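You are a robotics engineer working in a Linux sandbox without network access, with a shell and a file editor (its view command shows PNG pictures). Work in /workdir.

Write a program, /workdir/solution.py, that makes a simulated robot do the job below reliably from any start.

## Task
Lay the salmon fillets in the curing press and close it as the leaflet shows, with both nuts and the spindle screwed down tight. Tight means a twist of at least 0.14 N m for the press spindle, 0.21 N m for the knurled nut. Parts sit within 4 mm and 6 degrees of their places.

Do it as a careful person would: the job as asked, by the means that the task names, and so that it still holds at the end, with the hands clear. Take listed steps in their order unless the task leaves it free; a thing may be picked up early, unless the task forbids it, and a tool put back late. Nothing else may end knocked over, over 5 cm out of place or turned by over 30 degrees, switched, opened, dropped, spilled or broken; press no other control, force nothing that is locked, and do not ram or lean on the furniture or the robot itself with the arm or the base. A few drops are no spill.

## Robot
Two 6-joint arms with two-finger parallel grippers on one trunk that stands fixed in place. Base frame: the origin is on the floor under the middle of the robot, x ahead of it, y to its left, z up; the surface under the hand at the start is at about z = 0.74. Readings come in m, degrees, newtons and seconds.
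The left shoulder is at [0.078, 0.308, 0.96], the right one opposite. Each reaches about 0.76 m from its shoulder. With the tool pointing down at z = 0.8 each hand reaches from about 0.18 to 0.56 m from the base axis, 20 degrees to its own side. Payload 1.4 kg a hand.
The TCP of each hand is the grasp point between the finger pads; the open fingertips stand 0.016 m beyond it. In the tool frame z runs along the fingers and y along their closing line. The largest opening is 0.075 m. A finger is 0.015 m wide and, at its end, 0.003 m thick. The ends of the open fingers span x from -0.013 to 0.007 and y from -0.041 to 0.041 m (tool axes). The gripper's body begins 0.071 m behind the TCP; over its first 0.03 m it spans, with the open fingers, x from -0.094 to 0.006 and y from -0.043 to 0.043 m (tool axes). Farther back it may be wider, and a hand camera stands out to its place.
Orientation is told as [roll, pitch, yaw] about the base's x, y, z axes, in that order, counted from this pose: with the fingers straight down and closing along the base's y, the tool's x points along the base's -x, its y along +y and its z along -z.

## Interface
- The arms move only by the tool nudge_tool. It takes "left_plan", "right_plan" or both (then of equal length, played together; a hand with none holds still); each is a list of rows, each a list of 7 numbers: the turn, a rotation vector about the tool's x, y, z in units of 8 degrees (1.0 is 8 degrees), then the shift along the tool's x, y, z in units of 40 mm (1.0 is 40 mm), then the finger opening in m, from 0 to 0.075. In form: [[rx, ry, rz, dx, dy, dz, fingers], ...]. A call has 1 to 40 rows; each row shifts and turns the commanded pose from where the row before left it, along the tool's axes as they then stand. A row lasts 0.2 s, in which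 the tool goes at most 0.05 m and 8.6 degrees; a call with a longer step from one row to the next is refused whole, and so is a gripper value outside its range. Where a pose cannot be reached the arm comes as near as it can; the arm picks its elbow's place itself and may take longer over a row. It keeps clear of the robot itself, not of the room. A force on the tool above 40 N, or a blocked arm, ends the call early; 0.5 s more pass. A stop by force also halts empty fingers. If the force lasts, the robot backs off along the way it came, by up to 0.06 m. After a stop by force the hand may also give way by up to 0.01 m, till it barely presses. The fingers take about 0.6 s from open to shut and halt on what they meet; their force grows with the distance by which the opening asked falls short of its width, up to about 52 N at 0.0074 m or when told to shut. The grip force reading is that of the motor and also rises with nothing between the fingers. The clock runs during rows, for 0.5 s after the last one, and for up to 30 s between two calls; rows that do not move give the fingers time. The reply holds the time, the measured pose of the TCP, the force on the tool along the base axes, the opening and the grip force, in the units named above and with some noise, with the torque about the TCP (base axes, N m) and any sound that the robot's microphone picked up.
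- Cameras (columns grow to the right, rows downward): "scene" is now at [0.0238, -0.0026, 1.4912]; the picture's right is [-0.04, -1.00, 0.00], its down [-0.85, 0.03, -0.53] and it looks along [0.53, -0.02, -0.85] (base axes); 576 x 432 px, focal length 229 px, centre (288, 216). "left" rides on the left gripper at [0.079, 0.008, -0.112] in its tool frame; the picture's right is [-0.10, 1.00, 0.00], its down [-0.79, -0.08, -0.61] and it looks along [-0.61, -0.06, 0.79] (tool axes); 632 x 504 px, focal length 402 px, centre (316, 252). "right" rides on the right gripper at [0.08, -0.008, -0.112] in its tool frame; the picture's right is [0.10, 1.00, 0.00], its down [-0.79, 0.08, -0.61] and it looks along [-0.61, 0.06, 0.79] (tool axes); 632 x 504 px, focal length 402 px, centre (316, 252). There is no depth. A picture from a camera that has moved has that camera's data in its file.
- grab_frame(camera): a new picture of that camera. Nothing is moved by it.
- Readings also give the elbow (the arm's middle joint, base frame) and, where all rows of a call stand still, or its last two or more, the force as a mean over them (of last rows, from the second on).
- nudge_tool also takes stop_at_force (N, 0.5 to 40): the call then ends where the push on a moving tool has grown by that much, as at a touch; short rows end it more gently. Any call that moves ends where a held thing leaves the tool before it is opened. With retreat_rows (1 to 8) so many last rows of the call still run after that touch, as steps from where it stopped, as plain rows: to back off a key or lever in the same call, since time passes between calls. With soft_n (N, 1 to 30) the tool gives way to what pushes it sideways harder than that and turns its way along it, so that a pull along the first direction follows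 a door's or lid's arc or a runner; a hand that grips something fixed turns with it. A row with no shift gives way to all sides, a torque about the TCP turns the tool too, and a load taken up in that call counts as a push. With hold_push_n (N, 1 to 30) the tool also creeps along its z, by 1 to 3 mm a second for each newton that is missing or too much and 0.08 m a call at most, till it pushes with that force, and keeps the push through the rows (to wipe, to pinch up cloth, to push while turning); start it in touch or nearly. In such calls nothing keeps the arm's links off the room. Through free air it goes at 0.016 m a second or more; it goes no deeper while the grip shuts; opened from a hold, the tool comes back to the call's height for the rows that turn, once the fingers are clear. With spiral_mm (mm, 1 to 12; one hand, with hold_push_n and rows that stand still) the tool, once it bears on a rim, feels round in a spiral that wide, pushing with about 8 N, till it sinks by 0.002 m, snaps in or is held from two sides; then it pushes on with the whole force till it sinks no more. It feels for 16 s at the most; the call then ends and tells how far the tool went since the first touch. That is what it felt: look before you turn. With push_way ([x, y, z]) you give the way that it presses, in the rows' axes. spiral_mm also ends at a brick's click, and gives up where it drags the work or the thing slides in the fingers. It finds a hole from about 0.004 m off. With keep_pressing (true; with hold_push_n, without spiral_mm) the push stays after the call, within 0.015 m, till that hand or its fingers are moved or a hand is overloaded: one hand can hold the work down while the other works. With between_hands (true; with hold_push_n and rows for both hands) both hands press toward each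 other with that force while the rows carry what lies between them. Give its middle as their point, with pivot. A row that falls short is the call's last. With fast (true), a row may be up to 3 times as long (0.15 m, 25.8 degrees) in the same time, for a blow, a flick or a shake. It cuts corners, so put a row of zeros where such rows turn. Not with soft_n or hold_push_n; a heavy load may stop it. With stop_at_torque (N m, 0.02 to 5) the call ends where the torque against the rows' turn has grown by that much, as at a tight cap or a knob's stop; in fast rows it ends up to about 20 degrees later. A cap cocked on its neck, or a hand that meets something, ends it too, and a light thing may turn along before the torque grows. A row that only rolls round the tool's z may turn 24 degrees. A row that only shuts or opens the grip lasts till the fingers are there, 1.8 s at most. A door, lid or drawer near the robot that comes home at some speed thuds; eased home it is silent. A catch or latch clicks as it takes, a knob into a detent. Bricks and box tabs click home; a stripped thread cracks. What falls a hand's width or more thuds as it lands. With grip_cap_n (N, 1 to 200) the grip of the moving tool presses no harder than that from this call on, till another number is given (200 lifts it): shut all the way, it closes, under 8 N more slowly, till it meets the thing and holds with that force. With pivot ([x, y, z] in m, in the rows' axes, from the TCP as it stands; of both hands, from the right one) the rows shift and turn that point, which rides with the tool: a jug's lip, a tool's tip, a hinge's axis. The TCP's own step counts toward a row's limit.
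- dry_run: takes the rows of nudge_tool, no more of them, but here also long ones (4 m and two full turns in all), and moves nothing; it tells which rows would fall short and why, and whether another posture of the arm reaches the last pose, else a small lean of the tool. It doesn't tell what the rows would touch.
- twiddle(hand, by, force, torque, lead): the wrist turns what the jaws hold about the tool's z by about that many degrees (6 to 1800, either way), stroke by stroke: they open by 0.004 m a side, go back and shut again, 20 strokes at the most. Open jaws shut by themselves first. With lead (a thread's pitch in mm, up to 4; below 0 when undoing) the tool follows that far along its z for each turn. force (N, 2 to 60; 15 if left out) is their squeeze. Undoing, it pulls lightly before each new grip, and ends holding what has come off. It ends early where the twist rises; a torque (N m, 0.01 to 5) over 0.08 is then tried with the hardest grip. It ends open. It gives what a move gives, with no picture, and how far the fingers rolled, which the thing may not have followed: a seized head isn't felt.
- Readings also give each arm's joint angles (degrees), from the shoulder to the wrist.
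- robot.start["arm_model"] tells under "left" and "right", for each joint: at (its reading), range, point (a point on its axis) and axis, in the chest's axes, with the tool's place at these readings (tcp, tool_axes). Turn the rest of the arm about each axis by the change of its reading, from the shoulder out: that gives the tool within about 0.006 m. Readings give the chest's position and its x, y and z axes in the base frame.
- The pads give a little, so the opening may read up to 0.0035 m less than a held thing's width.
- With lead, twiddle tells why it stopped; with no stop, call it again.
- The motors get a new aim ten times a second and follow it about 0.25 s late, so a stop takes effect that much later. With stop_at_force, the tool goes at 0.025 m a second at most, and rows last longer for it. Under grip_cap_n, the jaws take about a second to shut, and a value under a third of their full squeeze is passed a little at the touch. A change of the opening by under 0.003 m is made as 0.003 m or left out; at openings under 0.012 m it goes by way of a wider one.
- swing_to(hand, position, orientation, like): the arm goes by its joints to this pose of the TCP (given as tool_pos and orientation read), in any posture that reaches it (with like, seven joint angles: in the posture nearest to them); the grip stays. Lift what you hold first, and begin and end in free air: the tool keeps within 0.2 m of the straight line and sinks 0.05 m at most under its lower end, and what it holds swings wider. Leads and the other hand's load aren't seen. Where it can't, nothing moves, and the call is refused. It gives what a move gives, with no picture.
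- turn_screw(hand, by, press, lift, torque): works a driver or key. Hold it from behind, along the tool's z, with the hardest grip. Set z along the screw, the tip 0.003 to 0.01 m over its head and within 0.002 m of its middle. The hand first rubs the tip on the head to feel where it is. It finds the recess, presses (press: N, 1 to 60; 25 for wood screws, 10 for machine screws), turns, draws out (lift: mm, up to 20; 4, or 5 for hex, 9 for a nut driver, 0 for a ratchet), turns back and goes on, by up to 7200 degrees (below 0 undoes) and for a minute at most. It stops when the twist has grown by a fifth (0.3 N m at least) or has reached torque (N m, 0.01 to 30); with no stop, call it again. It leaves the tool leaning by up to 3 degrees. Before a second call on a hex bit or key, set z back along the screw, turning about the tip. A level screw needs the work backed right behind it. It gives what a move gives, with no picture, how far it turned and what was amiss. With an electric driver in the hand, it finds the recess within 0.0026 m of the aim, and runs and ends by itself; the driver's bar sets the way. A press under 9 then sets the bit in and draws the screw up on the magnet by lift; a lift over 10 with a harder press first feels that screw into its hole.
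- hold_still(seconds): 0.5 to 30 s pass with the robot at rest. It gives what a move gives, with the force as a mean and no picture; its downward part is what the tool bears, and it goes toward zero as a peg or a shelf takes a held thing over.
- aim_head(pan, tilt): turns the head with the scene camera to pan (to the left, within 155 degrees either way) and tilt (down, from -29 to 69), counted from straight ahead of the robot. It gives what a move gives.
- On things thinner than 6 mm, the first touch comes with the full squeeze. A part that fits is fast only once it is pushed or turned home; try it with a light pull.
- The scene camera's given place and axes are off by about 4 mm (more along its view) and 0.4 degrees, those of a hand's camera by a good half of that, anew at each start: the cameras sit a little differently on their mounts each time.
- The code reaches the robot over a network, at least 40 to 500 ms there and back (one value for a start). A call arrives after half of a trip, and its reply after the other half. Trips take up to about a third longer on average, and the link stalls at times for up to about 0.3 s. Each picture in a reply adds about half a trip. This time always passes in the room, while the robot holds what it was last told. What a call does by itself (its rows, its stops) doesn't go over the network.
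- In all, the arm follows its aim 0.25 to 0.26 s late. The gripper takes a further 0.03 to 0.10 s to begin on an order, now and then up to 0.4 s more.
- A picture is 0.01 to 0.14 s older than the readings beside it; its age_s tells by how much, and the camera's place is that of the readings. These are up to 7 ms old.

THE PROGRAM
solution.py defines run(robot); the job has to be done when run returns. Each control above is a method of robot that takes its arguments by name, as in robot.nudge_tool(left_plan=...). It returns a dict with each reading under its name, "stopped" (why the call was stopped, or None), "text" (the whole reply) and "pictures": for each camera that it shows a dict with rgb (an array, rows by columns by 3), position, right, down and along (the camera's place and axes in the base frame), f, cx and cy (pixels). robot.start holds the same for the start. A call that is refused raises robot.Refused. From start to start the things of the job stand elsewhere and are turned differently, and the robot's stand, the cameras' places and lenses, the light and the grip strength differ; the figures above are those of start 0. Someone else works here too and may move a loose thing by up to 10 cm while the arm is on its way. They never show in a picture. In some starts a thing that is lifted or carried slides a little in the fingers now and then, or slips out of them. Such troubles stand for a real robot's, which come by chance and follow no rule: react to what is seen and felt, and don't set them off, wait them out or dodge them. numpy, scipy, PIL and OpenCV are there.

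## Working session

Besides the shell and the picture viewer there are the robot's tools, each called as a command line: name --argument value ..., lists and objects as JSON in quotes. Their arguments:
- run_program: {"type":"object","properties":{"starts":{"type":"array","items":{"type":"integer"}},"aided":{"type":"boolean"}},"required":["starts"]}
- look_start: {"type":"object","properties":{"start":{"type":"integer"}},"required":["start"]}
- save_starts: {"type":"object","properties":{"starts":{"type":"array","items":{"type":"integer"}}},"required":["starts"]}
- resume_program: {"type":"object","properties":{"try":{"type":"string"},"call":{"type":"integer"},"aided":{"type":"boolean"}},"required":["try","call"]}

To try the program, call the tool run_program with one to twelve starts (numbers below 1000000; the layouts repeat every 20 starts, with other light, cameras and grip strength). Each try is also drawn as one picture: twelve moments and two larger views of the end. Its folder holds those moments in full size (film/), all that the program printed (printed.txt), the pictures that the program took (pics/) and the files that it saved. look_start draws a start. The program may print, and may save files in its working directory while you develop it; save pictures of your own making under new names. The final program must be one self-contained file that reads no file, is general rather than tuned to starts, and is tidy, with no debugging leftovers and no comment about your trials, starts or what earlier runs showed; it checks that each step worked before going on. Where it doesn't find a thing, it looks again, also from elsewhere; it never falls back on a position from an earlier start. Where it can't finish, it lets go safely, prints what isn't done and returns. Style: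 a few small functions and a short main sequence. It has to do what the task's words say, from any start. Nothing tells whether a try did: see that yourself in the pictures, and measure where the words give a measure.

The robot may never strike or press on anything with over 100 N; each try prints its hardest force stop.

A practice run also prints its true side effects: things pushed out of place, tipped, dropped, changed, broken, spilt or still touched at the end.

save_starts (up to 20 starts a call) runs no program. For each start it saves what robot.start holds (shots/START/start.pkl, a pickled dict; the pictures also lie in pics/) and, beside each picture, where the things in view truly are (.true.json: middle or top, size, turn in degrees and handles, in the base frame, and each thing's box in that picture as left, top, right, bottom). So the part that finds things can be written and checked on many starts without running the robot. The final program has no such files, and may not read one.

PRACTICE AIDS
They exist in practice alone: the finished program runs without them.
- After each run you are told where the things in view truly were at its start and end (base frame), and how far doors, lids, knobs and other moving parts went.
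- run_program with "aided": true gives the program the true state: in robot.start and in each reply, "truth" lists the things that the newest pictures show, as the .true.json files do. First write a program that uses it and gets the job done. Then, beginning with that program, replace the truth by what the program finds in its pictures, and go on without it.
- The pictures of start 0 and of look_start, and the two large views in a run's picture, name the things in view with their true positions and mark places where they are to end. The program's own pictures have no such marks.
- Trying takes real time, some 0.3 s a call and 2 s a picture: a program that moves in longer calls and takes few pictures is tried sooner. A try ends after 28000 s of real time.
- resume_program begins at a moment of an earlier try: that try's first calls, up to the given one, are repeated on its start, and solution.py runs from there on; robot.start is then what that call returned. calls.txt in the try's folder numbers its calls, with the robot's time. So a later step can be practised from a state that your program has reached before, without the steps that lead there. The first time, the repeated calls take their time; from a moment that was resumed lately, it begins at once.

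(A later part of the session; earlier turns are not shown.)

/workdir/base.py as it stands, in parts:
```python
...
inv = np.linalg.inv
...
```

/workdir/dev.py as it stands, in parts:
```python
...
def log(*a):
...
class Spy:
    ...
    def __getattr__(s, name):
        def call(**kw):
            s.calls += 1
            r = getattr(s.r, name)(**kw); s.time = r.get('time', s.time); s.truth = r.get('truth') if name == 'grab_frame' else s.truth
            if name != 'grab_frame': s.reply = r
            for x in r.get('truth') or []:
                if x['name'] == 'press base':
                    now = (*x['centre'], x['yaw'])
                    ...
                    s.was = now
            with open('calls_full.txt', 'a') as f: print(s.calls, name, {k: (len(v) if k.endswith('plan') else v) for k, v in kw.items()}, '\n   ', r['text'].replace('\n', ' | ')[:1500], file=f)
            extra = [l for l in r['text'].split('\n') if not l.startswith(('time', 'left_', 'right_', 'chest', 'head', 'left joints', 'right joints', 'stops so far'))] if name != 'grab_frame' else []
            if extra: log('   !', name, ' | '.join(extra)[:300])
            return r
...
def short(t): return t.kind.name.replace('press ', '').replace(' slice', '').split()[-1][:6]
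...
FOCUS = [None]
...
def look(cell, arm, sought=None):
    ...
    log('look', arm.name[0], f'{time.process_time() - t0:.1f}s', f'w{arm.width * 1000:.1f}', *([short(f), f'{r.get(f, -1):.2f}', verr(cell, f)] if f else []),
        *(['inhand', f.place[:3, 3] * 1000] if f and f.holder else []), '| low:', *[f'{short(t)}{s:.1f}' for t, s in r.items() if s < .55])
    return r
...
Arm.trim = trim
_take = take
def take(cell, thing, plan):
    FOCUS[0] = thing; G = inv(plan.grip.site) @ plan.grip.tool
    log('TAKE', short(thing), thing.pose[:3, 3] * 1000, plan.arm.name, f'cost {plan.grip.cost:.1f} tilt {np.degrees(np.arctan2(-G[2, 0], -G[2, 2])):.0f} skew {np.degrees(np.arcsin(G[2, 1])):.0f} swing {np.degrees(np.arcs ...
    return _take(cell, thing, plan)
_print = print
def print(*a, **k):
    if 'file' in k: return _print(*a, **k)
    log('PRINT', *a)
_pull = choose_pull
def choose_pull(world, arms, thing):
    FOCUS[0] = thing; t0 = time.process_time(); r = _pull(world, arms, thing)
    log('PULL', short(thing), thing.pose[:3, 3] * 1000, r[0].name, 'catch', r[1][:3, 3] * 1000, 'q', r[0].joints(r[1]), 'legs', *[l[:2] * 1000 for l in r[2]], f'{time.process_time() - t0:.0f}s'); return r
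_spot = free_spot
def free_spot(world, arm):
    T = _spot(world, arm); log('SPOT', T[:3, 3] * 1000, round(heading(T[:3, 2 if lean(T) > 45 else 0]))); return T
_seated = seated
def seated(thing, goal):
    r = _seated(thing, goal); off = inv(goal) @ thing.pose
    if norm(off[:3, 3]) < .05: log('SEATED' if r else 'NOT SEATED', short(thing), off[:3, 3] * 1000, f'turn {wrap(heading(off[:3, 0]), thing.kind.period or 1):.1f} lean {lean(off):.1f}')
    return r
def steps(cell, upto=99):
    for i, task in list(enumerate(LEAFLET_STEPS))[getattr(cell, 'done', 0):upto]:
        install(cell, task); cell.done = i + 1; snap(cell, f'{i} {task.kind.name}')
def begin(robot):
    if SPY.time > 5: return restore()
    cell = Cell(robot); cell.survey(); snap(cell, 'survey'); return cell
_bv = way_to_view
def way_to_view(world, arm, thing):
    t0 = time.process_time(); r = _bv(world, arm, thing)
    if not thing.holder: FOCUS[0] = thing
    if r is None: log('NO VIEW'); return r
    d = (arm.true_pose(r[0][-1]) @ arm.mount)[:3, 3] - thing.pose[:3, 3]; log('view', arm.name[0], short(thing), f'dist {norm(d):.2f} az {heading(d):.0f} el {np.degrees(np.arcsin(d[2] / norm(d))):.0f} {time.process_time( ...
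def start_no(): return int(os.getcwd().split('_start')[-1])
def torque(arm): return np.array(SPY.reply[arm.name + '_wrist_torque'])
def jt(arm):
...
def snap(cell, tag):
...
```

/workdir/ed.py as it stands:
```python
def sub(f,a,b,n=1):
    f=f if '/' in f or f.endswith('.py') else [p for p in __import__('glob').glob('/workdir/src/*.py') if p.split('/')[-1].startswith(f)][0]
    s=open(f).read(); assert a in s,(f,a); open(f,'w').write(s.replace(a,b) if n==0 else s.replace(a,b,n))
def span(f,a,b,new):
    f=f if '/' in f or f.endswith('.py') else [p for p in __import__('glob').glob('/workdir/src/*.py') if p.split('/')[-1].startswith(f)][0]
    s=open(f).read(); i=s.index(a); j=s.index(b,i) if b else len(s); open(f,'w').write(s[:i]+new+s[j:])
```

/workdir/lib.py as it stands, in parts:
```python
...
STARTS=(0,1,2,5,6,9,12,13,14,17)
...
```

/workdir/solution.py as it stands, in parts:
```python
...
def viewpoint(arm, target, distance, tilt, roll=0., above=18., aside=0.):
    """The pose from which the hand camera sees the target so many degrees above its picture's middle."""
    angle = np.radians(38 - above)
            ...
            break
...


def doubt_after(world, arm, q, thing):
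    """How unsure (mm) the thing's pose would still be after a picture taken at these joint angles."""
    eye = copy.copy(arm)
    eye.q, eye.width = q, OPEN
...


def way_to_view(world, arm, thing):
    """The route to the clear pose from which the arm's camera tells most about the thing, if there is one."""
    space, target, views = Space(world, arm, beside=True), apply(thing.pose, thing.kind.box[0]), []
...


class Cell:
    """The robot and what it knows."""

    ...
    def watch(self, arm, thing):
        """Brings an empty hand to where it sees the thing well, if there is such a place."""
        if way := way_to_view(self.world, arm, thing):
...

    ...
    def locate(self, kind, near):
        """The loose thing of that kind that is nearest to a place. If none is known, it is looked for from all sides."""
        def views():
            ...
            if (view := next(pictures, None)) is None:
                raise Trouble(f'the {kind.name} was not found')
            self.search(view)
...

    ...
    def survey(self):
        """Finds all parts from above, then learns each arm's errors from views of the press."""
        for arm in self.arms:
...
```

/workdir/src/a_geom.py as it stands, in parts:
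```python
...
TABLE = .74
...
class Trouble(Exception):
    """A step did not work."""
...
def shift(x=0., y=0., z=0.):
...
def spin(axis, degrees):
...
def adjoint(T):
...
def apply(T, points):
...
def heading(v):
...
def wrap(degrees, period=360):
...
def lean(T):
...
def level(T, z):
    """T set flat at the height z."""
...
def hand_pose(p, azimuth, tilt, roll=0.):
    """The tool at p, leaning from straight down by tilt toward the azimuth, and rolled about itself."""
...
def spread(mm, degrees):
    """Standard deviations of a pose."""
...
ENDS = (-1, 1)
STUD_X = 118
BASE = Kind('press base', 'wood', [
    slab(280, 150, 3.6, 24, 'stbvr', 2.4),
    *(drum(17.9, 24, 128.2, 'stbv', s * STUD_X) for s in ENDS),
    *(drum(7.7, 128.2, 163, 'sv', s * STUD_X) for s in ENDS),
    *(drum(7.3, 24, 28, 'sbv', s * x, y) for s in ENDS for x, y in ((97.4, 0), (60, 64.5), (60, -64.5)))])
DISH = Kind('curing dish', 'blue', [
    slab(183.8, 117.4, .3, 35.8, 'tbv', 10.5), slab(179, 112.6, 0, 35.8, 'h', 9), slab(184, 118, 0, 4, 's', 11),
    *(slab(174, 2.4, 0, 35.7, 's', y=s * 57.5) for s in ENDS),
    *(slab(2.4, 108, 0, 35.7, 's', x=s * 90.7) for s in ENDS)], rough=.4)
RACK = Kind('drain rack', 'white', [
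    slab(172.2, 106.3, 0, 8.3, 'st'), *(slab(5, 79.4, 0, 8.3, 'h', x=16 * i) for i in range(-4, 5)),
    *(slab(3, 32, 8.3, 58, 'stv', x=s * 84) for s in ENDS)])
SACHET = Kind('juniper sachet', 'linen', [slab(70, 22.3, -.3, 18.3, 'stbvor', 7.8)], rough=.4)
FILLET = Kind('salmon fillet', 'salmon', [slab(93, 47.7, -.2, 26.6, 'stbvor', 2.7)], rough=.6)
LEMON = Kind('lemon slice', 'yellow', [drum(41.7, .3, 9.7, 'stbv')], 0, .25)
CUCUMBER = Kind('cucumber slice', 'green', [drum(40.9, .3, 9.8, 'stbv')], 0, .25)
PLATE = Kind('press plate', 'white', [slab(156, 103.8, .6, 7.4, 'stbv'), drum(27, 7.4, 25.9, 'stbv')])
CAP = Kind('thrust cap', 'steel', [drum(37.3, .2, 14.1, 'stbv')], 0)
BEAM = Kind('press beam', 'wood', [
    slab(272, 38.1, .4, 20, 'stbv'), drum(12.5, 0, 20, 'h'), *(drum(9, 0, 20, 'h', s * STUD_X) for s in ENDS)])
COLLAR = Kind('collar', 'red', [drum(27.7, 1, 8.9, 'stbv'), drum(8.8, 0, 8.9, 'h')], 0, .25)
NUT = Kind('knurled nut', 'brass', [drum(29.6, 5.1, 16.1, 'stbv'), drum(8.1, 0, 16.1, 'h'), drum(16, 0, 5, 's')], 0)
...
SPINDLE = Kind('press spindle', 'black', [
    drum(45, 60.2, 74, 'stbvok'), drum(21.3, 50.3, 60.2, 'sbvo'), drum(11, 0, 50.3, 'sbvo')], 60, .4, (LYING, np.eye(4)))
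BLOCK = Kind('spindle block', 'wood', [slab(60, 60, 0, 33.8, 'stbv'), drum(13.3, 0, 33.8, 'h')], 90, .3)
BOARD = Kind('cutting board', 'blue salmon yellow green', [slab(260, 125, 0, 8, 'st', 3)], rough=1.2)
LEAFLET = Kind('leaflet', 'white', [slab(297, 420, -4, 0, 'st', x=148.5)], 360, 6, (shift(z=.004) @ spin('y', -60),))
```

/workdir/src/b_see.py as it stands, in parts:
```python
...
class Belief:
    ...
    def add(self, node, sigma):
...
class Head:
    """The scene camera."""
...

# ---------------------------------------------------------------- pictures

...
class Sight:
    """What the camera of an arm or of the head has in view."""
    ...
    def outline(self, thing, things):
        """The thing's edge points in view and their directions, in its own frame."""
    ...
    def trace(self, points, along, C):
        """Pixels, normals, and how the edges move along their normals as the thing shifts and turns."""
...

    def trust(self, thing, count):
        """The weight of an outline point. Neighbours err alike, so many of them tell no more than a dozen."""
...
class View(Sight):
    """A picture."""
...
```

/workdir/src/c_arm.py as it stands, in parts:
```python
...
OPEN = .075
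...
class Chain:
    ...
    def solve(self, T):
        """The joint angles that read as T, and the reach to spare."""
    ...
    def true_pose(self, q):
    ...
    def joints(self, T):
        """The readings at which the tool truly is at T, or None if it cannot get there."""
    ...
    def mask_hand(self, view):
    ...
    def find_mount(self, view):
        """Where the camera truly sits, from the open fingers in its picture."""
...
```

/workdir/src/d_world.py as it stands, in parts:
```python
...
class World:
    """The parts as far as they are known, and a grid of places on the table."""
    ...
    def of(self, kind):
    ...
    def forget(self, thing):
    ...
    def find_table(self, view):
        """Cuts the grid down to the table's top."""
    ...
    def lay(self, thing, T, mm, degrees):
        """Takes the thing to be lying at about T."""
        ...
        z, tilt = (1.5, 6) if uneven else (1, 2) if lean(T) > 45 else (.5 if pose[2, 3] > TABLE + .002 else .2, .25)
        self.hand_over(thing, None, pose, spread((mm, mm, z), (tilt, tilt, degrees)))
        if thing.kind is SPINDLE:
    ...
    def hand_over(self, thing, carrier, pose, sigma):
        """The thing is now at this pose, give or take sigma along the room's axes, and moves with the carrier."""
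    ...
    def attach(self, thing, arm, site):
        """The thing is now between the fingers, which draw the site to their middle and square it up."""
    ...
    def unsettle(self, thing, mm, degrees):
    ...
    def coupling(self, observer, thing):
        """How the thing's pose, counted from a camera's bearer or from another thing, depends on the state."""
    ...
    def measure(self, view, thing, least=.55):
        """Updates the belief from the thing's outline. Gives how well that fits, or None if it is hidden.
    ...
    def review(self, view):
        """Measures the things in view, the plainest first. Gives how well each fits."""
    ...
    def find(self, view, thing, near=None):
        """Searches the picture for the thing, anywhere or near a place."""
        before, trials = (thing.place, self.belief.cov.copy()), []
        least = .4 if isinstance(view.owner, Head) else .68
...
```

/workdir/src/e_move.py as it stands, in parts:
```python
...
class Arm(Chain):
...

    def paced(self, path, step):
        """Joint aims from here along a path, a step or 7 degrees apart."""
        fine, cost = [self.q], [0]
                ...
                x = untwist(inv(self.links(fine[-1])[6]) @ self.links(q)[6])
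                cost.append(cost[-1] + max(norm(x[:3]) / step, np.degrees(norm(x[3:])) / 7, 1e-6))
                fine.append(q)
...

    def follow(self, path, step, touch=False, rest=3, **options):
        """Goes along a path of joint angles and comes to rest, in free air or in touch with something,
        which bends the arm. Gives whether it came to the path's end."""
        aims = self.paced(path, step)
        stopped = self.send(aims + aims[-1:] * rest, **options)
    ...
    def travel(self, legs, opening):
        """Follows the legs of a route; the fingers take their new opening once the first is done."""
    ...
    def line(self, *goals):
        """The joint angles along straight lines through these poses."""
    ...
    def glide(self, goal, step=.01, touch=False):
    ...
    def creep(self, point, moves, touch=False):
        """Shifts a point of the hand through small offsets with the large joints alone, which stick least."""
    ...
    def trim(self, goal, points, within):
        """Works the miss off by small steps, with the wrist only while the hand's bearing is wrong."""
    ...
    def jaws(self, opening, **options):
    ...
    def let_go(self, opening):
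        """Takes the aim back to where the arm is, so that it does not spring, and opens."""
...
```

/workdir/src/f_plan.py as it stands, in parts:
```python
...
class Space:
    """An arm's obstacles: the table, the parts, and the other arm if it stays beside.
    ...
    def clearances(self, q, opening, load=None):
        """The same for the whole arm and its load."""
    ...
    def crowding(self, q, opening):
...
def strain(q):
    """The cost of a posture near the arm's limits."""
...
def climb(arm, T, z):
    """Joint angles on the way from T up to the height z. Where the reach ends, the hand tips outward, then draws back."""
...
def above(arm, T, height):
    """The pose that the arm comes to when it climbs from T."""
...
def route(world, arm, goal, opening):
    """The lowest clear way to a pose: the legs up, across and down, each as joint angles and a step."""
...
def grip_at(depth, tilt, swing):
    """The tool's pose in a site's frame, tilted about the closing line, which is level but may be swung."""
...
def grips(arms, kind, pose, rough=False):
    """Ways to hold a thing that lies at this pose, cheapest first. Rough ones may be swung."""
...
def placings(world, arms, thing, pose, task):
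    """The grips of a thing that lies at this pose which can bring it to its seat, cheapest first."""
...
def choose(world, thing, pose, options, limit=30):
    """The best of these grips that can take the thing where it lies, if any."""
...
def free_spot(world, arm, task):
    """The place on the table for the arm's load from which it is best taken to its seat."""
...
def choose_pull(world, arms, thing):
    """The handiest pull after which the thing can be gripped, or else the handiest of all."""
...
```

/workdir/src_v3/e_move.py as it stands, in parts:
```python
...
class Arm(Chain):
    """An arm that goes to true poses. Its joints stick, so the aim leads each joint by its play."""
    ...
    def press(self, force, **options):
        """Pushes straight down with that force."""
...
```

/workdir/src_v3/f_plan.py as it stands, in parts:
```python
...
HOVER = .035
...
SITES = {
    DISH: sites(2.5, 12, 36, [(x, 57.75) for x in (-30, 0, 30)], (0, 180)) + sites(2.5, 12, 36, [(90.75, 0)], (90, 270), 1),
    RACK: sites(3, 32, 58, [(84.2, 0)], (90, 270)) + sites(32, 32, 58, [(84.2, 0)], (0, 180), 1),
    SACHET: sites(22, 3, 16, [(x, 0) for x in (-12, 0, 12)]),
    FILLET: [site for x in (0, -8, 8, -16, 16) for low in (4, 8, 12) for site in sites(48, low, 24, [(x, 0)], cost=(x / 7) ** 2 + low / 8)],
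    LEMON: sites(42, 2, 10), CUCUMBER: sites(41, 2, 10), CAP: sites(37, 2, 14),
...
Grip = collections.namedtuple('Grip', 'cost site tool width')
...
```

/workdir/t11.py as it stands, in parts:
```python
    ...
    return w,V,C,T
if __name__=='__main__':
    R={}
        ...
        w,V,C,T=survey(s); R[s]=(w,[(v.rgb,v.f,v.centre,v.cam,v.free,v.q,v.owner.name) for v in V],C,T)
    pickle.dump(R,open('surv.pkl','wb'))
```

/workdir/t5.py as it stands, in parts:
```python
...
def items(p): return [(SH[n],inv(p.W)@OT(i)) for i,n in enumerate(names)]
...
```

```bash
cd /workdir && cat > src/g_cell.py <<'E'


# ---------------------------------------------------------------- looking

STOCK = (BASE, LEAFLET, DISH, BOARD, PLATE, RACK, BEAM, BLOCK, FILLET, FILLET, LEMON, LEMON, CUCUMBER, CUCUMBER,
         COLLAR, COLLAR, NUT, NUT, SPINDLE, SACHET, CAP)


def viewpoint(arm, target, distance, tilt, roll=0., above=18., aside=0.):
    """The pose from which the hand camera sees the target so many degrees above its picture's middle."""
    angle = np.radians(38 - above)
    seen = arm.mount[:3, 3] + distance * np.array([-np.sin(angle), 0, np.cos(angle)])
    for more in range(0, 40, 3):
        T = hand_pose((0, 0, 0), heading(np.subtract(target, arm.shoulder)) + aside, tilt + more, roll)
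        T = shift(*np.subtract(target, apply(T, seen))) @ T
        if strain(arm.joints(T)) < 1.5:
            break
    return T


def doubt_after(world, arm, q, thing):
    """How unsure (mm) the thing's pose would still be after a picture taken at these joint angles.
    Over the table's level that pose counts from the base."""
    eye, base = copy.copy(arm), world.of(BASE)[0]
    eye.q, eye.width = q, OPEN
    sight = Sight(arm.sample, eye)
    eye.mask_hand(sight)
    arm.other.mask_hand(sight)
    info, known = sight.promise(thing, world.things), world.belief.cov[np.ix_(thing.at, thing.at)]
    if thing.pose[2, 3] > TABLE + .02:
        A, H = adjoint(inv(thing.pose) @ base.pose), world.coupling(base, thing)
        unsure = A @ inv(sight.promise(base, world.things) + np.diag(spread(1.2, .4) ** -2)) @ A.T
        info, known = solve(np.eye(6) + info @ unsure, info), H @ world.belief.cov @ H.T
    cov = inv(info + inv(known + np.diag(spread(.7, .7) ** 2)))
    return 1000 * np.sqrt(np.diag(cov) @ np.repeat([1, thing.kind.radius ** 2 / 3], 3))


def way_to_view(world, arm, thing):
    """The route to the clear pose from which the arm's camera tells most about the thing, if there is one."""
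    space, target, views = Space(world, arm, beside=True), apply(thing.pose, thing.kind.box[0]), []
    for distance, tilt, roll, aside in itertools.product((.2, .26, .33, .4), (0, 25, 45), (0, -60, 60), (0, -35, 35)):
        T = viewpoint(arm, target, distance + thing.kind.radius / 2, tilt, roll, 13, aside)
        if (q := arm.joints(T)) is not None and q[2] < 145 and (cost := space.crowding(q, OPEN)) < .7:
            views.append((cost + strain(q) / 4 + abs(q - arm.q).max() / 300 + doubt_after(world, arm, q, thing), T))
    for _, T in sorted(views, key=lambda view: view[0])[:15]:
        with contextlib.suppress(Trouble):
            return route(world, arm, T, OPEN)


class Cell:
    """The robot and what it knows."""

    def __init__(self, robot):
        self.robot, self.world = robot, World()
        self.head = Head(self.world.belief)
        self.arms = [Arm(robot, name, self.world.belief) for name in ('left', 'right')]
        self.arms[0].other, self.arms[1].other = self.arms[::-1]
        self.stock = [self.world.add(kind) for kind in STOCK]
        self.base, self.out, self.last = self.stock[0], self.arms[0], None

    def park(self, arm):
        if norm(arm.tool[:3, 3] - arm.home[:3, 3]) > .05:
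            arm.travel(route(self.world, arm, arm.home, arm.opening), arm.opening)

    def go(self, arm, goal, opening=OPEN):
        """Brings one arm to a pose, with the other out of its way. A hand with a load stays shut."""
        opening = arm.opening if arm.load else opening
        self.park(arm.other)
        self.out = arm
        arm.travel(route(self.world, arm, goal, opening), opening)

    def watch(self, arm, thing):
        """Brings an empty hand to where it sees the thing well, if there is such a place."""
        if way := way_to_view(self.world, arm, thing):
            arm.travel(way, OPEN)

    def search(self, view):
        for thing in self.stock:
            if thing not in self.world.things:
                self.world.find(view, thing)

    def overview(self):
        for arm in sorted(self.arms, key=lambda arm: arm is self.out):
            self.park(arm)
        return View(self.robot.grab_frame(camera='scene')['pictures']['scene'], self.head)

    def locate(self, kind, near):
        """The loose thing of that kind that is nearest to a place. If none is known, it is looked for from all sides."""
        def views():
            yield self.overview()
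            for target, arm in itertools.product(((.5, .05), (.42, .35), (.36, .05), (.68, .3), (.68, 0)), self.arms):
                self.go(arm, viewpoint(arm, (target[0], target[1] * arm.side, TABLE), .4, 10))
                self.look(arm)
                yield self.last
        pictures = views()
        while not (things := [thing for thing in self.world.of(kind) if not thing.carrier]):
            if (view := next(pictures, None)) is None:
                raise Trouble(f'the {kind.name} was not found')
            self.search(view)
        return min(things, key=lambda thing: norm(thing.pose[:3, 3] - near))

    def look(self, arm, sought=None):
        """Takes a picture with the hand and brings the belief up to date; a loose part that has left its place
        is sought round it. Gives how well each thing fits."""
        view = self.last = arm.view()
        shares = self.world.review(view)
        for thing, share in shares.items():
            if not thing.carrier and thing.kind in SITES and share < (.55 if thing is sought else .3):
                plain = thing is sought or len(view.outline(thing, self.world.things)[0]) > 50
                if plain and self.world.find(view, thing, thing.pose[:3, 3]):
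                    shares[thing] = 1
        return shares

    def survey(self):
        """Finds all parts from above, then learns each arm's errors from views of the press."""
        for arm in self.arms:
            for turn in (0, -25, 25):
                arm.follow([arm.joints(hand_pose((.55, .3 * arm.side, 1.1), turn, 60))], .04)
                if arm.find_mount(View(self.robot.grab_frame(camera=arm.name)['pictures'][arm.name], arm)) > .7:
                    break
            arm.follow([arm.joints(arm.home)], .04)
        self.robot.aim_head(pan=0, tilt=54)
        view = self.overview()
        self.world.find_table(view)
        self.search(view)
        middle = apply(self.locate(BASE, np.zeros(3)).pose, [0, 0, .03])
        for arm in self.arms:
            self.go(arm, viewpoint(arm, middle, .4, 15))
            doubt = self.world.belief.cov.copy()
            self.world.measure(arm.view(), self.base, .3)
            self.world.belief.cov = doubt
            self.look(arm)
            for target in ((middle, .36, 22, 60), (middle, .36, 22, -60), ((.44, .32 * arm.side, .75), .4, 6, 0, 14),
                           ((.68, .25 * arm.side, .75), .44, 20)):
                self.go(arm, viewpoint(arm, *target))
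                self.look(arm)
                self.search(self.last)
E
cat > src/h_skill.py <<'E'


# ---------------------------------------------------------------- taking and putting

SQUEEZE = {FILLET: 5, LEMON: 4, CUCUMBER: 4, SACHET: 5}
CROSS = np.array([[1, 0, 0], [-1, 0, 0], [0, 1, 0], [0, -1, 0]])
FINGERTIPS = [0, 0, .01] + .025 * CROSS
DITHER = [(0, 0), (0, 0), (.001, 0), (-.0005, .0009), (-.0005, -.0009), (-.0015, 0), (.0008, .0013), (.0008, -.0013)]


def confirm(cell, arm, thing):
    """Looks whether the thing still lies where it was."""
    before = thing.pose
    share = cell.look(arm, thing).get(thing)
    if share is not None and share < .45:
        cell.world.forget(thing)
        raise Trouble(f'the {thing.kind.name} is not where it was')
    if thing.kind.distance(apply(inv(before) @ thing.pose, thing.kind.skin)).max() > .008:
        raise Trouble(f'the {thing.kind.name} has moved')


def inspect(cell, thing):
    """Takes a close look at a thing, with the hand that is there already or else the one on its side."""
    arm = cell.out if norm(cell.out.tool[:3, 3] - thing.pose[:3, 3]) < .2 else cell.arms[int(thing.pose[1, 3] < cell.base.pose[1, 3])]
    cell.park(arm.other)
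    cell.out = arm
    cell.watch(arm, thing)
    confirm(cell, arm, thing)


def approach(cell, arm, thing, tool, opening, height=0.):
    """Brings the tool from above to a height over a pose that counts from the thing."""
    cell.go(arm, above(arm, thing.pose @ tool, HOVER), opening)
    confirm(cell, arm, thing)
    arm.trim(above(arm, thing.pose @ tool, HOVER), FINGERTIPS, .002)
    arm.glide(shift(z=height) @ thing.pose @ tool, .008)
    confirm(cell, arm, thing)
    arm.trim(shift(z=height) @ thing.pose @ tool, FINGERTIPS, .0014)


def rise(arm, height=HOVER):
    arm.follow(climb(arm, arm.tool, arm.tool[2, 3] + height) or [arm.q], .01)


def take(cell, thing, grip):
    arm = grip.arm
    approach(cell, arm, thing, grip.tool, grip.opening)
    arm.jaws(0, grip_cap_n=SQUEEZE.get(thing.kind, 200))
    cell.world.attach(thing, arm, grip.site)
    arm.load, arm.grip = thing, grip
    rise(arm, HOVER + .015 * (thing.kind is SPINDLE))
    check_hold(cell, arm)


def check_hold(cell, arm, witness=False):
    """Measures how the load sits in the hand; the other hand may watch too."""
    thing = arm.load
    cell.world.unsettle(thing, .3, 1.5)
    shares = [cell.look(eye).get(thing) for eye in (arm, arm.other)[:1 + witness]]
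    if not arm.holding or max([share for share in shares if share is not None], default=1) < .45:
        raise Trouble(f'the {thing.kind.name} is not in the hand as it should be')


def align(cell, arm, goal, within):
    """Brings the load to a pose, which is reckoned anew after each look."""
    thing = arm.load
    for _ in range(3):
        check_hold(cell, arm, True)
        tool, corners = goal() @ inv(thing.place), apply(thing.place, CROSS * np.maximum(thing.kind.box[1], .025))
        miss = norm(arm.miss(tool, corners), axis=1).max()
        arm.trim(tool, corners, within)
        if miss < within + .0015:
            return


def release(cell, arm, z=None):
    """Opens as far as there is room and leaves the load to rest, at the height z if that is known."""
    thing, space = arm.load, Space(cell.world, arm)
    pose, arm.load = thing.pose, None
    if z is None:
        cell.world.lay(thing, pose, 2, 3)
    else:
        cell.world.hand_over(thing, None, level(pose, z), spread((1.2, 1.2, .6), (.6, .6, 1.5)))
    arm.let_go(arm.grip.width + max(gap for gap in (.005, .009, .014)
                                    if gap < .006 or space.clearances(arm.q, arm.grip.width + gap).min() > .7))
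    rise(arm)


def peck(cell, arm, goal, mouth):
    """Lets a point of the load find into its fit, which it enters with the load at the goal. The hand lines it up,
    sinks with a small wiggle, and if it still rides high, tries again a little aside."""
    thing = arm.load
    for aside in DITHER:
        arm.glide(shift(z=.004) @ goal() @ inv(thing.place), .004)
        align(cell, arm, lambda: shift(*aside, .004) @ goal(), .0007)
        wiggle = [(.0003 * i * np.cos(i), .0003 * i * np.sin(i), -.006 - .0004 * i) for i in range(9)]
        arm.creep(apply(thing.place, mouth), [(0, 0, -.004), *wiggle, (0, 0, -.01)], True)
        cell.world.unsettle(cell.base, .7, .7)
        check_hold(cell, arm, True)
        if (apply(thing.pose, mouth) - apply(goal(), mouth))[2] < -.003:
            return
    raise Trouble(f'the {thing.kind.name} does not go on')


def put(cell, arm, task):
    """Lowers the load to its seat while the other hand watches."""
    thing, turn = arm.load, arm.grip.final @ inv(arm.grip.tool)

    def seat(z):
        return shift(z=z) @ task.goal() @ turn
    cell.go(arm, seat(task.hover) @ inv(thing.place))
    check_hold(cell, arm)
    cell.watch(arm.other, thing)
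    align(cell, arm, lambda: seat(task.hover), .002)
    q = arm.joints(seat(.002) @ inv(thing.place))
    if q is None or Space(cell.world, arm).clearances(q, arm.grip.width).min() < .3:
        raise Trouble(f'the {thing.kind.name} has shifted in the hand')
    if task.torque:
        start_thread(cell, arm, seat)
        return release(cell, arm, thing.pose[2, 3])
    if thing.kind is BEAM:
        far = STUD_X / 1000 * -np.sign(arm.grip.site[0, 3] + arm.grip.tool[0, 3])
        peck(cell, arm, lambda: seat(task.entry) @ shift(far) @ spin('y', 2.2 * np.sign(far)) @ shift(-far), [far, 0, 0])
        peck(cell, arm, lambda: seat(task.entry) @ shift(-far) @ spin('y', 2.2 * np.sign(far)) @ shift(far), [-far, 0, 0])
    elif thing.kind in (COLLAR, CAP):
        peck(cell, arm, lambda: seat(task.entry), [0, 0, 0])
    threaded_on = thing.kind in (BEAM, COLLAR, CAP)
    arm.glide(seat(.001 if threaded_on else .003) @ inv(thing.place), .005, threaded_on)
    if not threaded_on:
        align(cell, arm, lambda: seat(.002), .001)
    release(cell, arm, seat(0)[2, 3])
    cell.look(arm.other)


def set_down(cell, arm, task):
    """Lays the load on a free part of the table."""
    spot = free_spot(cell.world, arm, task)
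    cell.go(arm, above(arm, spot @ inv(arm.load.place), .02))
    check_hold(cell, arm)
    arm.glide(spot @ inv(arm.load.place), .006, True)
    release(cell, arm)


def draw(cell, thing):
    """Draws a thing that cannot be gripped closer with the closed fingertips."""
    arm, catch, legs, end = choose_pull(cell.world, cell.arms, thing)
    tool = inv(thing.pose) @ catch
    approach(cell, arm, thing, tool, 0, .004)
    down = shift(z=-.006 if thing.kind is BEAM else -.004) @ thing.pose @ tool
    arm.follow(arm.line(down, *(shift(*move) @ down for move in np.cumsum(legs, 0))), .007, True)
    rise(arm)
    cell.world.lay(thing, end, 10, 10)
    cell.world.forget(thing)
    cell.world.find(arm.view(), thing, end[:3, 3])


def empty_hands(cell, task):
    """Gets both hands empty after a trouble."""
    for arm in cell.arms:
        if arm.load and arm.holding:
            set_down(cell, arm, task)
        elif arm.load:
            thing, arm.load = arm.load, None
            cell.world.lay(thing, level(thing.pose, TABLE), 10, 10)
            cell.world.forget(thing)
E
cat > src/i_screw.py <<'E'


# ---------------------------------------------------------------- screwing

def swing(arm, axis, tool, start, end, degrees=7, **options):
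    """Swings the hand about a vertical axis, by so many degrees a row. Gives whether it came to the end."""
    path = [arm.joints(axis @ spin('z', a) @ tool) for a in np.linspace(start, end, 2 + int(abs(end - start) / 4))]
    return arm.follow([q for q in path if q is not None] or [arm.q], .03, bool(options), 1, degrees, **options)


def start_thread(cell, arm, seat):
    """Sets the load on its thread and turns it in, until it withstands a light pull."""
    thing = arm.load
    for aside in DITHER:
        arm.glide(seat(.004) @ inv(thing.place), .004)
        align(cell, arm, lambda: shift(*aside) @ seat(.004), .0007)
        wiggle = [(.0002 * i * np.cos(i), .0002 * i * np.sin(i), -.005 - .0004 * i) for i in range(8)]
        arm.creep(thing.place[:3, 3], [(0, 0, -.004), *wiggle, (0, 0, -.008)], True)
        cell.world.unsettle(cell.base, .7, .7)
        check_hold(cell, arm, True)
        axis = level(thing.pose, thing.pose[2, 3])
        swing(arm, shift(z=-.002) @ axis, inv(axis) @ arm.tool, 0, -55, 5, stop_at_torque=.3)
        arm.creep(thing.place[:3, 3], [(0, 0, .005)], True)
        cell.world.unsettle(cell.base, 1, 1)
        check_hold(cell, arm, True)
        if (thing.pose - seat(0))[2, 3] < .0015:
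            return arm.creep(thing.place[:3, 3], [(0, 0, -.001)], True)
    raise Trouble(f'the {thing.kind.name} does not catch its thread')


def widest_sweep(world, arms, thing, axis, travel):
    """The grip that can swing farthest round a screw, now and once that has sunk: the grip and its two end angles."""
    _, site, width, depth = SITES[thing.kind][0]
    best = (0, None)
    for arm, tilt in itertools.product(arms, range(0, 61, 10)):
        space, tool = Space(world, arm, thing), site @ grip_at(depth, tilt, 0)

        def clear(T):
            q = arm.joints(T)
            return strain(q) < 1.5 and space.clearances(q, width + .014).min() > 1.2
        good = [all(clear(shift(.003, 0, z) @ axis @ spin('z', a) @ tool) for z in (.015, -travel)) for a in range(0, 360, 10)]
        runs = [list(run) for ok, run in itertools.groupby(range(-360, 360, 10), lambda a: good[a // 10]) if ok]
        for run in runs:
            if (worth := min(run[-1] - run[0], 200) - tilt / 3) > best[0]:
                best = worth, (Grip(0, arm, site, tool, width, None, width + .014), run[-1], run[0])
    if best[1] is None:
        raise Trouble(f'the {thing.kind.name} cannot be turned')
    return best[1]
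E
cat > src/m_main.py <<'E'


# ---------------------------------------------------------------- the job

class Task:
    """A part's seat on its support (mm), the height over it at which the part enters, and the twist that it needs.
    A screw's seat is where its thread begins."""

    def __init__(self, kind, support, x, y, z, turn=0, entry=0, torque=0):
        self.kind, self.support, self.seat = kind, support, shift(x / 1000, y / 1000, z / 1000) @ spin('z', turn)
        self.entry, self.hover, self.torque, self.thing = entry / 1000, max(entry + 15, 30) / 1000, torque, None

    def goal(self):
        return self.support.pose @ self.seat

    def met_by(self, thing, slack=0.):
        off = inv(self.goal()) @ thing.pose
        height = max(off[2, 3], 0) if self.torque else abs(off[2, 3])
        turn = wrap(heading(off[:3, 0]), 180) * (self.kind.period == 180)
        return norm(off[:2, 3]) < .0025 + slack and height < .0025 + slack and abs(turn) < 4 and lean(off) < 4.5


def leaflet(cell):
    """The leaflet's steps, each with its parts."""
    base, plate = cell.base, cell.stock[STOCK.index(PLATE)]
    return [[Task(DISH, base, 0, 0, 24, entry=6)], [Task(RACK, base, 0, 0, 28, entry=32)],
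            [Task(FILLET, base, 46, 0, 36, 90), Task(FILLET, base, -46, 0, 36, 90), Task(SACHET, base, 0, 0, 36, 90)],
            [Task(kind, base, x, y, 62) for kind, x, y in
             ((CUCUMBER, 46, -23), (LEMON, -46, -23), (LEMON, 46, 23), (CUCUMBER, -46, 23))],
            [Task(PLATE, base, 0, 0, 72, entry=14)], [Task(CAP, plate, 0, 0, 16, entry=10)],
            [Task(BEAM, base, 0, 0, 128.2, entry=36)],
            [Task(COLLAR, base, end * STUD_X, 0, 148.2, entry=16) for end in ENDS],
            [Task(NUT, base, end * STUD_X, 0, 164, torque=.21) for end in ENDS],
            [Task(SPINDLE, base, 0, 0, 148.2, torque=.14)]]


def advance(cell, thing, task):
    """Puts the thing in its place, or if no grip allows that, somewhere handier."""
    world, pose = cell.world, thing.pose
    if grip := choose(world, thing, pose, placings(world, cell.arms, thing, pose, task)):
        take(cell, thing, grip)
        put(cell, grip.arm, task)
    elif grip := choose(world, thing, pose, grips(cell.arms, thing.kind, pose, True)):
        take(cell, thing, grip)
        set_down(cell, grip.arm, task)
    else:
        draw(cell, thing)


def install(cell, task):
    """Works at a part until a look shows it in its place."""
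    if task.thing and task.met_by(task.thing, .001):
        return
    if task.thing:
        cell.world.hand_over(task.thing, None, task.thing.pose, spread(1, 1))
        task.thing = None
    for _ in range(14):
        try:
            empty_hands(cell, task)
            thing = cell.locate(task.kind, task.goal()[:3, 3])
            inspect(cell, thing)
            if task.met_by(thing):
                task.thing = thing
                return cell.world.hand_over(thing, cell.base, thing.pose, spread(.5, .5))
            advance(cell, thing, task)
        except Trouble as trouble:
            print(f'{task.kind.name}: {trouble}')
    raise Trouble(f'the {task.kind.name} is not in its place')
E
python3 - <<'E'
import sys; sys.path.insert(0,'/workdir')
from ed import *
sub('b_', '''    def trust(self, thing, count):''', '''    def promise(self, thing, things):
        """What a picture from here would tell of the thing's pose."""
        points, along = self.outline(thing, things)
        J = self.trace(points, along, inv(self.owner.camera) @ thing.pose)[2]
        return J.T @ J * self.trust(thing, len(points))

    def trust(self, thing, count):''')
sub('e_', '''    def paced(self, path, step):
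        """Joint aims from here along a path, a step or 7 degrees apart."""''', '''    def paced(self, path, step, degrees):
        """Joint aims from here along a path, a step or so many degrees apart."""''')
sub('e_', "np.degrees(norm(x[3:])) / 7, 1e-6))", "np.degrees(norm(x[3:])) / degrees, 1e-6))")
sub('e_', "def follow(self, path, step, touch=False, rest=3, **options):", "def follow(self, path, step, touch=False, rest=3, degrees=7, **options):")
sub('e_', "aims = self.paced(path, step)", "aims = self.paced(path, step, degrees)")
sub('d_', "        self.hand_over(thing, None, pose, spread((mm, mm, z)", "        self.hand_over(thing, None, pose, spread((mm, mm, z)")
sub('d_', "before, trials = (thing.place, self.belief.cov.copy()), []", "before, trials = (thing.place, self.belief.cov.copy()), []")
E
```

```text
(no output)
```

```bash
cd /workdir && python3 - <<'E'
import sys; sys.path.insert(0,'/workdir')
from ed import *
sub('dev.py', "if f and f.holder else []", "if f and f.held else []")
span('dev.py', "_take = take", "_print = print", '''_take = take
def take(cell, thing, grip):
    FOCUS[0] = thing; G = inv(grip.site) @ grip.tool
    log('TAKE', short(thing), thing.pose[:3, 3] * 1000, grip.arm.name, 'ROUGH' * (grip.final is None), f'cost {grip.cost:.1f} tilt {np.degrees(np.arctan2(-G[2, 0], -G[2, 2])):.0f} swing {np.degrees(np.arcsin(G[0, 1])):.0f} open {grip.opening * 1000:.0f} at', grip.site[:3, 3] * 1000)
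    return _take(cell, thing, grip)
_creep = Arm.creep
def creep(arm, point, moves, touch=False):
    a = apply(arm.tool, point); f = arm.force; _creep(arm, point, moves, touch)
    log('creep', np.array(moves[-1]) * 1000, 'went', (apply(arm.tool, point) - a) * 1000, 'F', f, '->', arm.force)
Arm.creep = creep
''')
span('dev.py', "_spot = free_spot", "def begin(robot)", '''_spot = free_spot
def free_spot(world, arm, task):
    t0 = time.process_time(); T = _spot(world, arm, task); log('SPOT', T[:3, 3] * 1000, round(heading(T[:3, 2 if lean(T) > 45 else 0])), f'{time.process_time() - t0:.0f}s'); return T
TASK = [None]
def offset(task, thing):
    off = inv(task.goal()) @ thing.pose
    return f'{off[:3, 3] * 1000} turn {wrap(heading(off[:3, 0]), thing.kind.period or 1):.1f} lean {lean(off):.1f}' if norm(off[:3, 3]) < .07 else ''
_met = Task.met_by
def met_by(task, thing, slack=0.):
    r = _met(task, thing, slack); TASK[0] = task
    if offset(task, thing): log('SEATED' if r else 'NOT SEATED', short(thing), offset(task, thing))
    return r
Task.met_by = met_by
def steps(cell, which):
    for i in which:
        if i in cell.done: continue
        layer = cell.layers[i]
        for task in layer * 2:
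            was = task.thing; install(cell, task)
            if was is None: snap(cell, f'{i} {task.kind.name}')
        cell.done.add(i)
''')
sub('dev.py', "cell = Cell(robot); cell.survey(); snap", "cell = Cell(robot); cell.survey(); cell.done = set(); cell.layers = leaflet(cell); snap")
sub('dev.py', "if not thing.holder: FOCUS", "if not thing.held: FOCUS")
sub('dev.py', "d = (arm.true_pose(r[0][-1]) @", "d = (arm.true_pose(r[-1][0][-1]) @")
sub('dev.py', "*(['inhand', f.place[:3, 3] * 1000] if f and f.held else []),", "*(['inhand', f.place[:3, 3] * 1000] if f and f.held else []), *(['off', offset(TASK[0], f)] if f and TASK[0] and TASK[0].kind is f.kind and offset(TASK[0], f) else []),")
sub('dev.py', "'left joints', 'right joints', 'stops so far'", "'left joints', 'right joints', 'stops so far'")
E
cat > t18.py <<'E'
from lib import *
import types
R=pickle.load(open('surv.pkl','rb'))
def setup(s):
    w,V,C,T=R[s]; arms=[C['left'],C['right']]; arms[0].other,arms[1].other=arms[::-1]
    for a in arms: a.width=a.opening=OPEN; a.load=None; a.home=hand_pose((.22,.48*a.side,1.03),48*a.side,10); a.q=a.joints(a.home)
    for t in w.things: t.carrier=None
    w.rim=cv2.convexHull(np.float32(w.grid[:,:2]))
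    stock=[None]*len(STOCK); stock[STOCK.index(PLATE)]=w.of(PLATE)[0]
    return w,arms,types.SimpleNamespace(base=w.of(BASE)[0],stock=stock)
def desc(p,t):
    G=p.tool; S=inv(p.site)@G; tilt=np.degrees(np.arctan2(-S[2,0],-S[2,2]))
    return f"{p.arm.name[0]}{p.cost:.1f}/t{tilt:.0f}"+(f"x{p.site[0,3]*1000:.0f}" if t.kind.radius>.035 else '')+(f"z{p.site[2,3]*1000:.0f}" if t.kind in(FILLET,SACHET) else '')+(f"sw{np.degrees(np.arcsin(S[0,1])):.0f}" if abs(S[0,1])>.01 else '')
if __name__=='__main__':
  for s in [int(a) for a in sys.argv[1:]] or STARTS:
    w,arms,cell=setup(s); out=[]; t0=time.time()
    for task in sum(leaflet(cell),[]):
        k=task.kind; t=[t for t in w.of(k) if not t.carrier]
        if not t: out.append(f'[no {k.name}]'); continue
        t=min(t,key=lambda t:norm(t.pose[:3,3]-task.goal()[:3,3])); n=k.name.split()[-1][:4] if 'slice' not in k.name else k.name[:3]
        try:
          for i in range(4):
            opts=placings(w,arms,t,t.pose,task)
            if not opts: out.append(f'[{n} NO PLACING]'); break
            if p:=choose(w,t,t.pose,opts):
                a=p.arm; route(w,a,above(a,t.pose@p.tool,HOVER),p.opening); a.q=a.joints(above(a,t.pose@p.tool,HOVER)); t.carrier,t.place,a.load,a.width=a,inv(p.tool),t,p.width
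                try: route(w,a,shift(z=task.hover)@task.goal()@p.final,0)
                finally: a.load=None; a.width=OPEN; a.q=a.joints(a.home)
                out.append(n+':'+desc(p,t)); break
            if p:=choose(w,t,t.pose,grips(arms,k,t.pose,True)):
                a=p.arm; t.carrier,t.place,a.load,a.width=a,inv(p.tool),t,p.width; T=free_spot(w,a,task); t.carrier=a.load=None; t.place=T; a.width=OPEN; out.append(f'[{n} R{desc(p,t)}->{(T[:2,3]*100).round()}]'); continue
            a,c,legs,end=choose_pull(w,arms,t); out.append(f'[{n} P{a.name[0]} {[(l[:2]*100).round().tolist() for l in legs]}]'); t.place=end
          else: out.append(f'[{n} ENDLESS]')
        except Trouble as e: out.append(f'[{n} {e}]')
        t.carrier=cell.base; t.place=inv(cell.base.pose)@task.goal()
        if task.torque:
            try: g,hi,lo=widest_sweep(w,arms,t,task.goal(),.007 if k is NUT else .046); out.append(f'<{desc(g,t)} {hi-lo}>')
            except Trouble as e: out.append(f'<{e}>')
            t.place=shift(z=-.007)@t.place
    print(s,round(time.time()-t0),*out,flush=True)
E
export OMP_NUM_THREADS=1 OPENBLAS_NUM_THREADS=1; (python3 t18.py 0 1 2 5 6 > o1.txt 2>&1 &) ; timeout 570 python3 t18.py 9 12 13 14 17 > o2.txt 2>&1; sleep 5; cat o1.txt o2.txt
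```

```text
0 42 dish:l0.3/t-0x0 rack:l1.9/t30x84 fill:l4.4/t50x0z16 fill:r4.9/t45x8z16 sach:l4.0/t10x0z11 [cuc Pr [[-8.0, -0.0]]] [cuc Rr3.2/t45->[42. 24.]] cuc:l4.1/t10 [lem Rr2.5/t20->[35.  3.]] lem:l4.2/t20 [lem Rr1.6/t-0->[35.  3.]] lem:l4.0/t10 [cuc Rr2.3/t-0->[35.  3.]] cuc:l4.1/t10 plat:r1.6/t20x0 cap:r2.2/t20 [beam Pl [[-7.0, 13.0], [-13.0, 7.0]]] beam:l2.5/t20x0 coll:l4.5/t30 coll:l4.1/t20 nut:r0.8/t20 <r0.0/t30 160> nut:l0.6/t10 <l0.0/t10 210> [spin Pr [[-8.0, -2.0]]] [spin Rr5.3/t45x-1sw30->[ 46. -42.]] spin:r0.1/t10x0 <l0.0/t40x0 130>
1 19 dish:l0.2/t-0x-0 rack:l1.9/t30x84 fill:r5.1/t45x-8z16 fill:r4.4/t50x0z16 sach:l4.0/t10x0z11 cuc:r4.7/t30 lem:l2.7/t20 lem:r4.5/t20 cuc:r4.3/t10 plat:r1.4/t20x0 cap:r2.3/t20 [beam Pr [[-0.0, -15.0], [-9.0, -5.0]]] beam:r2.4/t30x0 coll:l4.4/t30 coll:l4.3/t20 nut:r0.8/t20 <r0.0/t20 160> nut:l0.5/t10 <l0.0/t-0 230> [spin Rr2.8/t54x-0sw-15->[34. 15.]] spin:l0.1/t-0x0 <l0.0/t40x0 150>
2 35 dish:l0.5/t20x0 rack:l4.9/t50x-84 fill:r5.1/t45x-8z16 fill:r4.3/t50x0z16 sach:r4.2/t10x0z11 cuc:r3.9/t20 lem:r2.7/t10 lem:r4.0/t10 cuc:r4.0/t10 plat:r1.3/t10x0 cap:r2.6/t30 [beam Pr [[-0.0, -10.0], [-13.0, -8.0]]] beam:r2.2/t20x0 [coll Rl4.5/t-30->[36.  9.]] coll:r4.1/t10 coll:l4.3/t20 nut:r0.5/t10 <r0.0/t10 200> nut:l0.8/t20 <l0.0/t50 140> spin:r0.5/t30x0 <r0.0/t40x0 130>
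5 61 dish:l0.2/t-0x-0 rack:l1.9/t30x84 fill:l4.6/t45x8z16 fill:r4.4/t50x0z16 sach:l4.0/t10x0z11 [cuc Rr4.3/t45->[34. 25.]] cuc:l6.4/t-30 lem:l7.3/t-30 [lem NO PLACING] [cuc Rr0.2/t10->[33.  9.]] cuc:l7.1/t-30 plat:r2.1/t38x0 [cap Pr [[-8.0, -3.0]]] cap:r2.9/t38 [beam Pl [[5.0, 0.0], [0.0, 5.0]]] beam:l3.2/t30x25 coll:l5.0/t30 [coll Pl [[-8.0, -2.0]]] [coll Pl [[-8.0, -2.0]]] [coll Pl [[-3.0, -1.0]]] [coll Pl [[-3.0, -1.0]]] [coll ENDLESS] nut:r1.1/t30 <l0.0/t40 130> nut:l0.6/t10 <l0.0/t10 230> spin:r0.7/t0x-0 <l0.0/t40x0 150>
6 101 dish:l0.3/t-0x-0 rack:l3.3/t45x84 fill:l4.4/t45x8z16 fill:r4.4/t45x-8z16 sach:l4.3/t20x0z11 cuc:r5.8/t50 lem:r4.4/t38 lem:r3.2/t38 cuc:r5.7/t30 plat:r1.9/t38x0 cap:r2.6/t38 [beam Pr [[-0.0, -15.0], [-13.0, -8.0]]] beam:r6.4/t50x-95 [coll Pl [[-8.0, -1.0]]] [coll Pl [[-8.0, -1.0]]] [coll Pl [[-5.0, -1.0]]] [coll Pl [[-3.0, -0.0]]] [coll ENDLESS] [coll Pl [[-3.0, -1.0]]] [coll Pl [[-3.0, -1.0]]] [coll Pl [[-3.0, -1.0]]] [coll Pl [[-3.0, -1.0]]] [coll ENDLESS] nut:r0.9/t30 <r0.0/t50 130> nut:l0.7/t20 <l0.0/t30 150> [spin Pr [[-8.0, -1.0]]] [spin Rr3.2/t54x-1sw15->[32. -7.]] spin:r0.0/t-0x0 <l0.0/t40x0 100>
9 54 dish:l0.2/t-0x-0 rack:l1.9/t30x84 fill:r5.1/t45x-8z16 fill:r4.7/t45x-8z16 sach:l4.0/t-0x0z11 cuc:r3.8/t30 lem:r3.6/t20 lem:r4.6/t30 cuc:r4.6/t20 plat:r1.4/t20x0 [cap Pr [[-8.0, 2.0]]] cap:r4.8/t38 [beam Pr [[-13.0, 7.0], [-13.0, -8.0]]] beam:r2.8/t30x0 coll:l5.8/t38 [coll Pl [[-7.0, -3.0]]] [coll Pl [[-3.0, -1.0]]] [coll Pl [[-3.0, -1.0]]] [coll Pl [[-3.0, -1.0]]] [coll ENDLESS] nut:r0.8/t20 <r0.0/t20 160> nut:l0.4/t10 <l0.0/t-0 230> [spin Rr1.9/t54x1->[29.  4.]] spin:r0.1/t10x0 <l0.0/t20x0 140>
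12 39 dish:l0.2/t-0x-0 rack:l2.3/t38x84 fill:l4.7/t45x0z18 fill:r4.5/t50x0z16 sach:l4.1/t10x12z11 [cuc Pr [[-8.0, -2.0]]] [cuc Rr3.3/t45->[38. 18.]] cuc:l4.0/t20 lem:l3.8/t38 [lem Rr1.5/t-0->[ 42. -11.]] lem:l3.9/t20 [cuc Rr4.5/t45->[38. 18.]] cuc:l3.9/t20 plat:r1.9/t30x0 cap:r3.1/t38 [beam Pr [[-0.0, -10.0], [-13.0, -8.0]]] beam:r4.2/t45x-50 coll:l4.8/t38 coll:l4.4/t30 nut:r1.0/t30 <r0.0/t60 140> nut:l0.6/t20 <l0.0/t20 150> spin:r0.3/t20x-1 <l0.0/t40x0 110>
13 56 dish:l0.2/t-0x-0 rack:l1.8/t30x84 fill:r4.8/t45x-8z16 fill:r4.6/t45x-8z16 sach:r4.1/t20x0z11 cuc:r4.2/t30 lem:r3.4/t20 lem:r4.5/t30 cuc:r4.7/t10 plat:r1.4/t20x0 cap:r2.1/t20 [beam Pr [[-0.0, -15.0], [-13.0, -8.0]]] beam:r3.2/t38x-25 coll:l4.8/t30 [coll Pl [[-7.0, -3.0]]] [coll Pl [[-3.0, -1.0]]] [coll Pl [[-3.0, -1.0]]] [coll Pl [[-3.0, -1.0]]] [coll ENDLESS] nut:r0.7/t20 <r0.0/t30 150> nut:l0.6/t10 <l0.0/t10 220> [spin Rr10.1/t54x-0sw42->[30. -5.]] spin:r0.0/t0x0 <l0.0/t40x0 130>
14 108 dish:l0.2/t-0x0 rack:l1.8/t30x-84 fill:r4.9/t45x-8z16 fill:r4.5/t45x-8z16 sach:l4.0/t10x0z11 cuc:r3.8/t20 lem:r2.3/t10 lem:r4.3/t10 cuc:r4.3/t-0 plat:r1.2/t10x0 cap:r2.2/t10 [beam Pr [[-10.0, 0.0], [-15.0, 0.0]]] beam:r2.4/t20x0 [coll Pl [[-3.0, 1.0]]] [coll the collar is out of reach] [coll Pl [[-8.0, -2.0]]] [coll Pl [[-3.0, -1.0]]] [coll Pl [[-3.0, -1.0]]] [coll Pl [[-3.0, -1.0]]] [coll ENDLESS] nut:r1.3/t38 <r0.0/t10 220> nut:l0.6/t10 <l0.0/t10 220> [spin Rr9.6/t50x-1sw-42->[ 46. -51.]] spin:r0.1/t0x0 <l0.0/t40x0 130>
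17 25 dish:l0.3/t10x-0 rack:l3.7/t45x-84 fill:r5.0/t45x-8z16 fill:r4.4/t50x0z16 sach:l4.1/t20x12z11 cuc:r6.1/t-30 lem:r2.7/t10 lem:r4.5/t20 cuc:r4.1/t10 plat:r1.4/t20x0 [cap Pr [[-8.0, -1.0]]] cap:r2.9/t38 [beam Pl [[-7.0, 13.0], [-15.0, 0.0]]] beam:l3.0/t38x25 coll:l5.2/t45 coll:l4.8/t38 nut:r0.6/t10 <r0.0/t10 200> nut:l0.6/t20 <l0.0/t40 140> [spin the press spindle is out of reach] <r0.0/t40x0 130>
```

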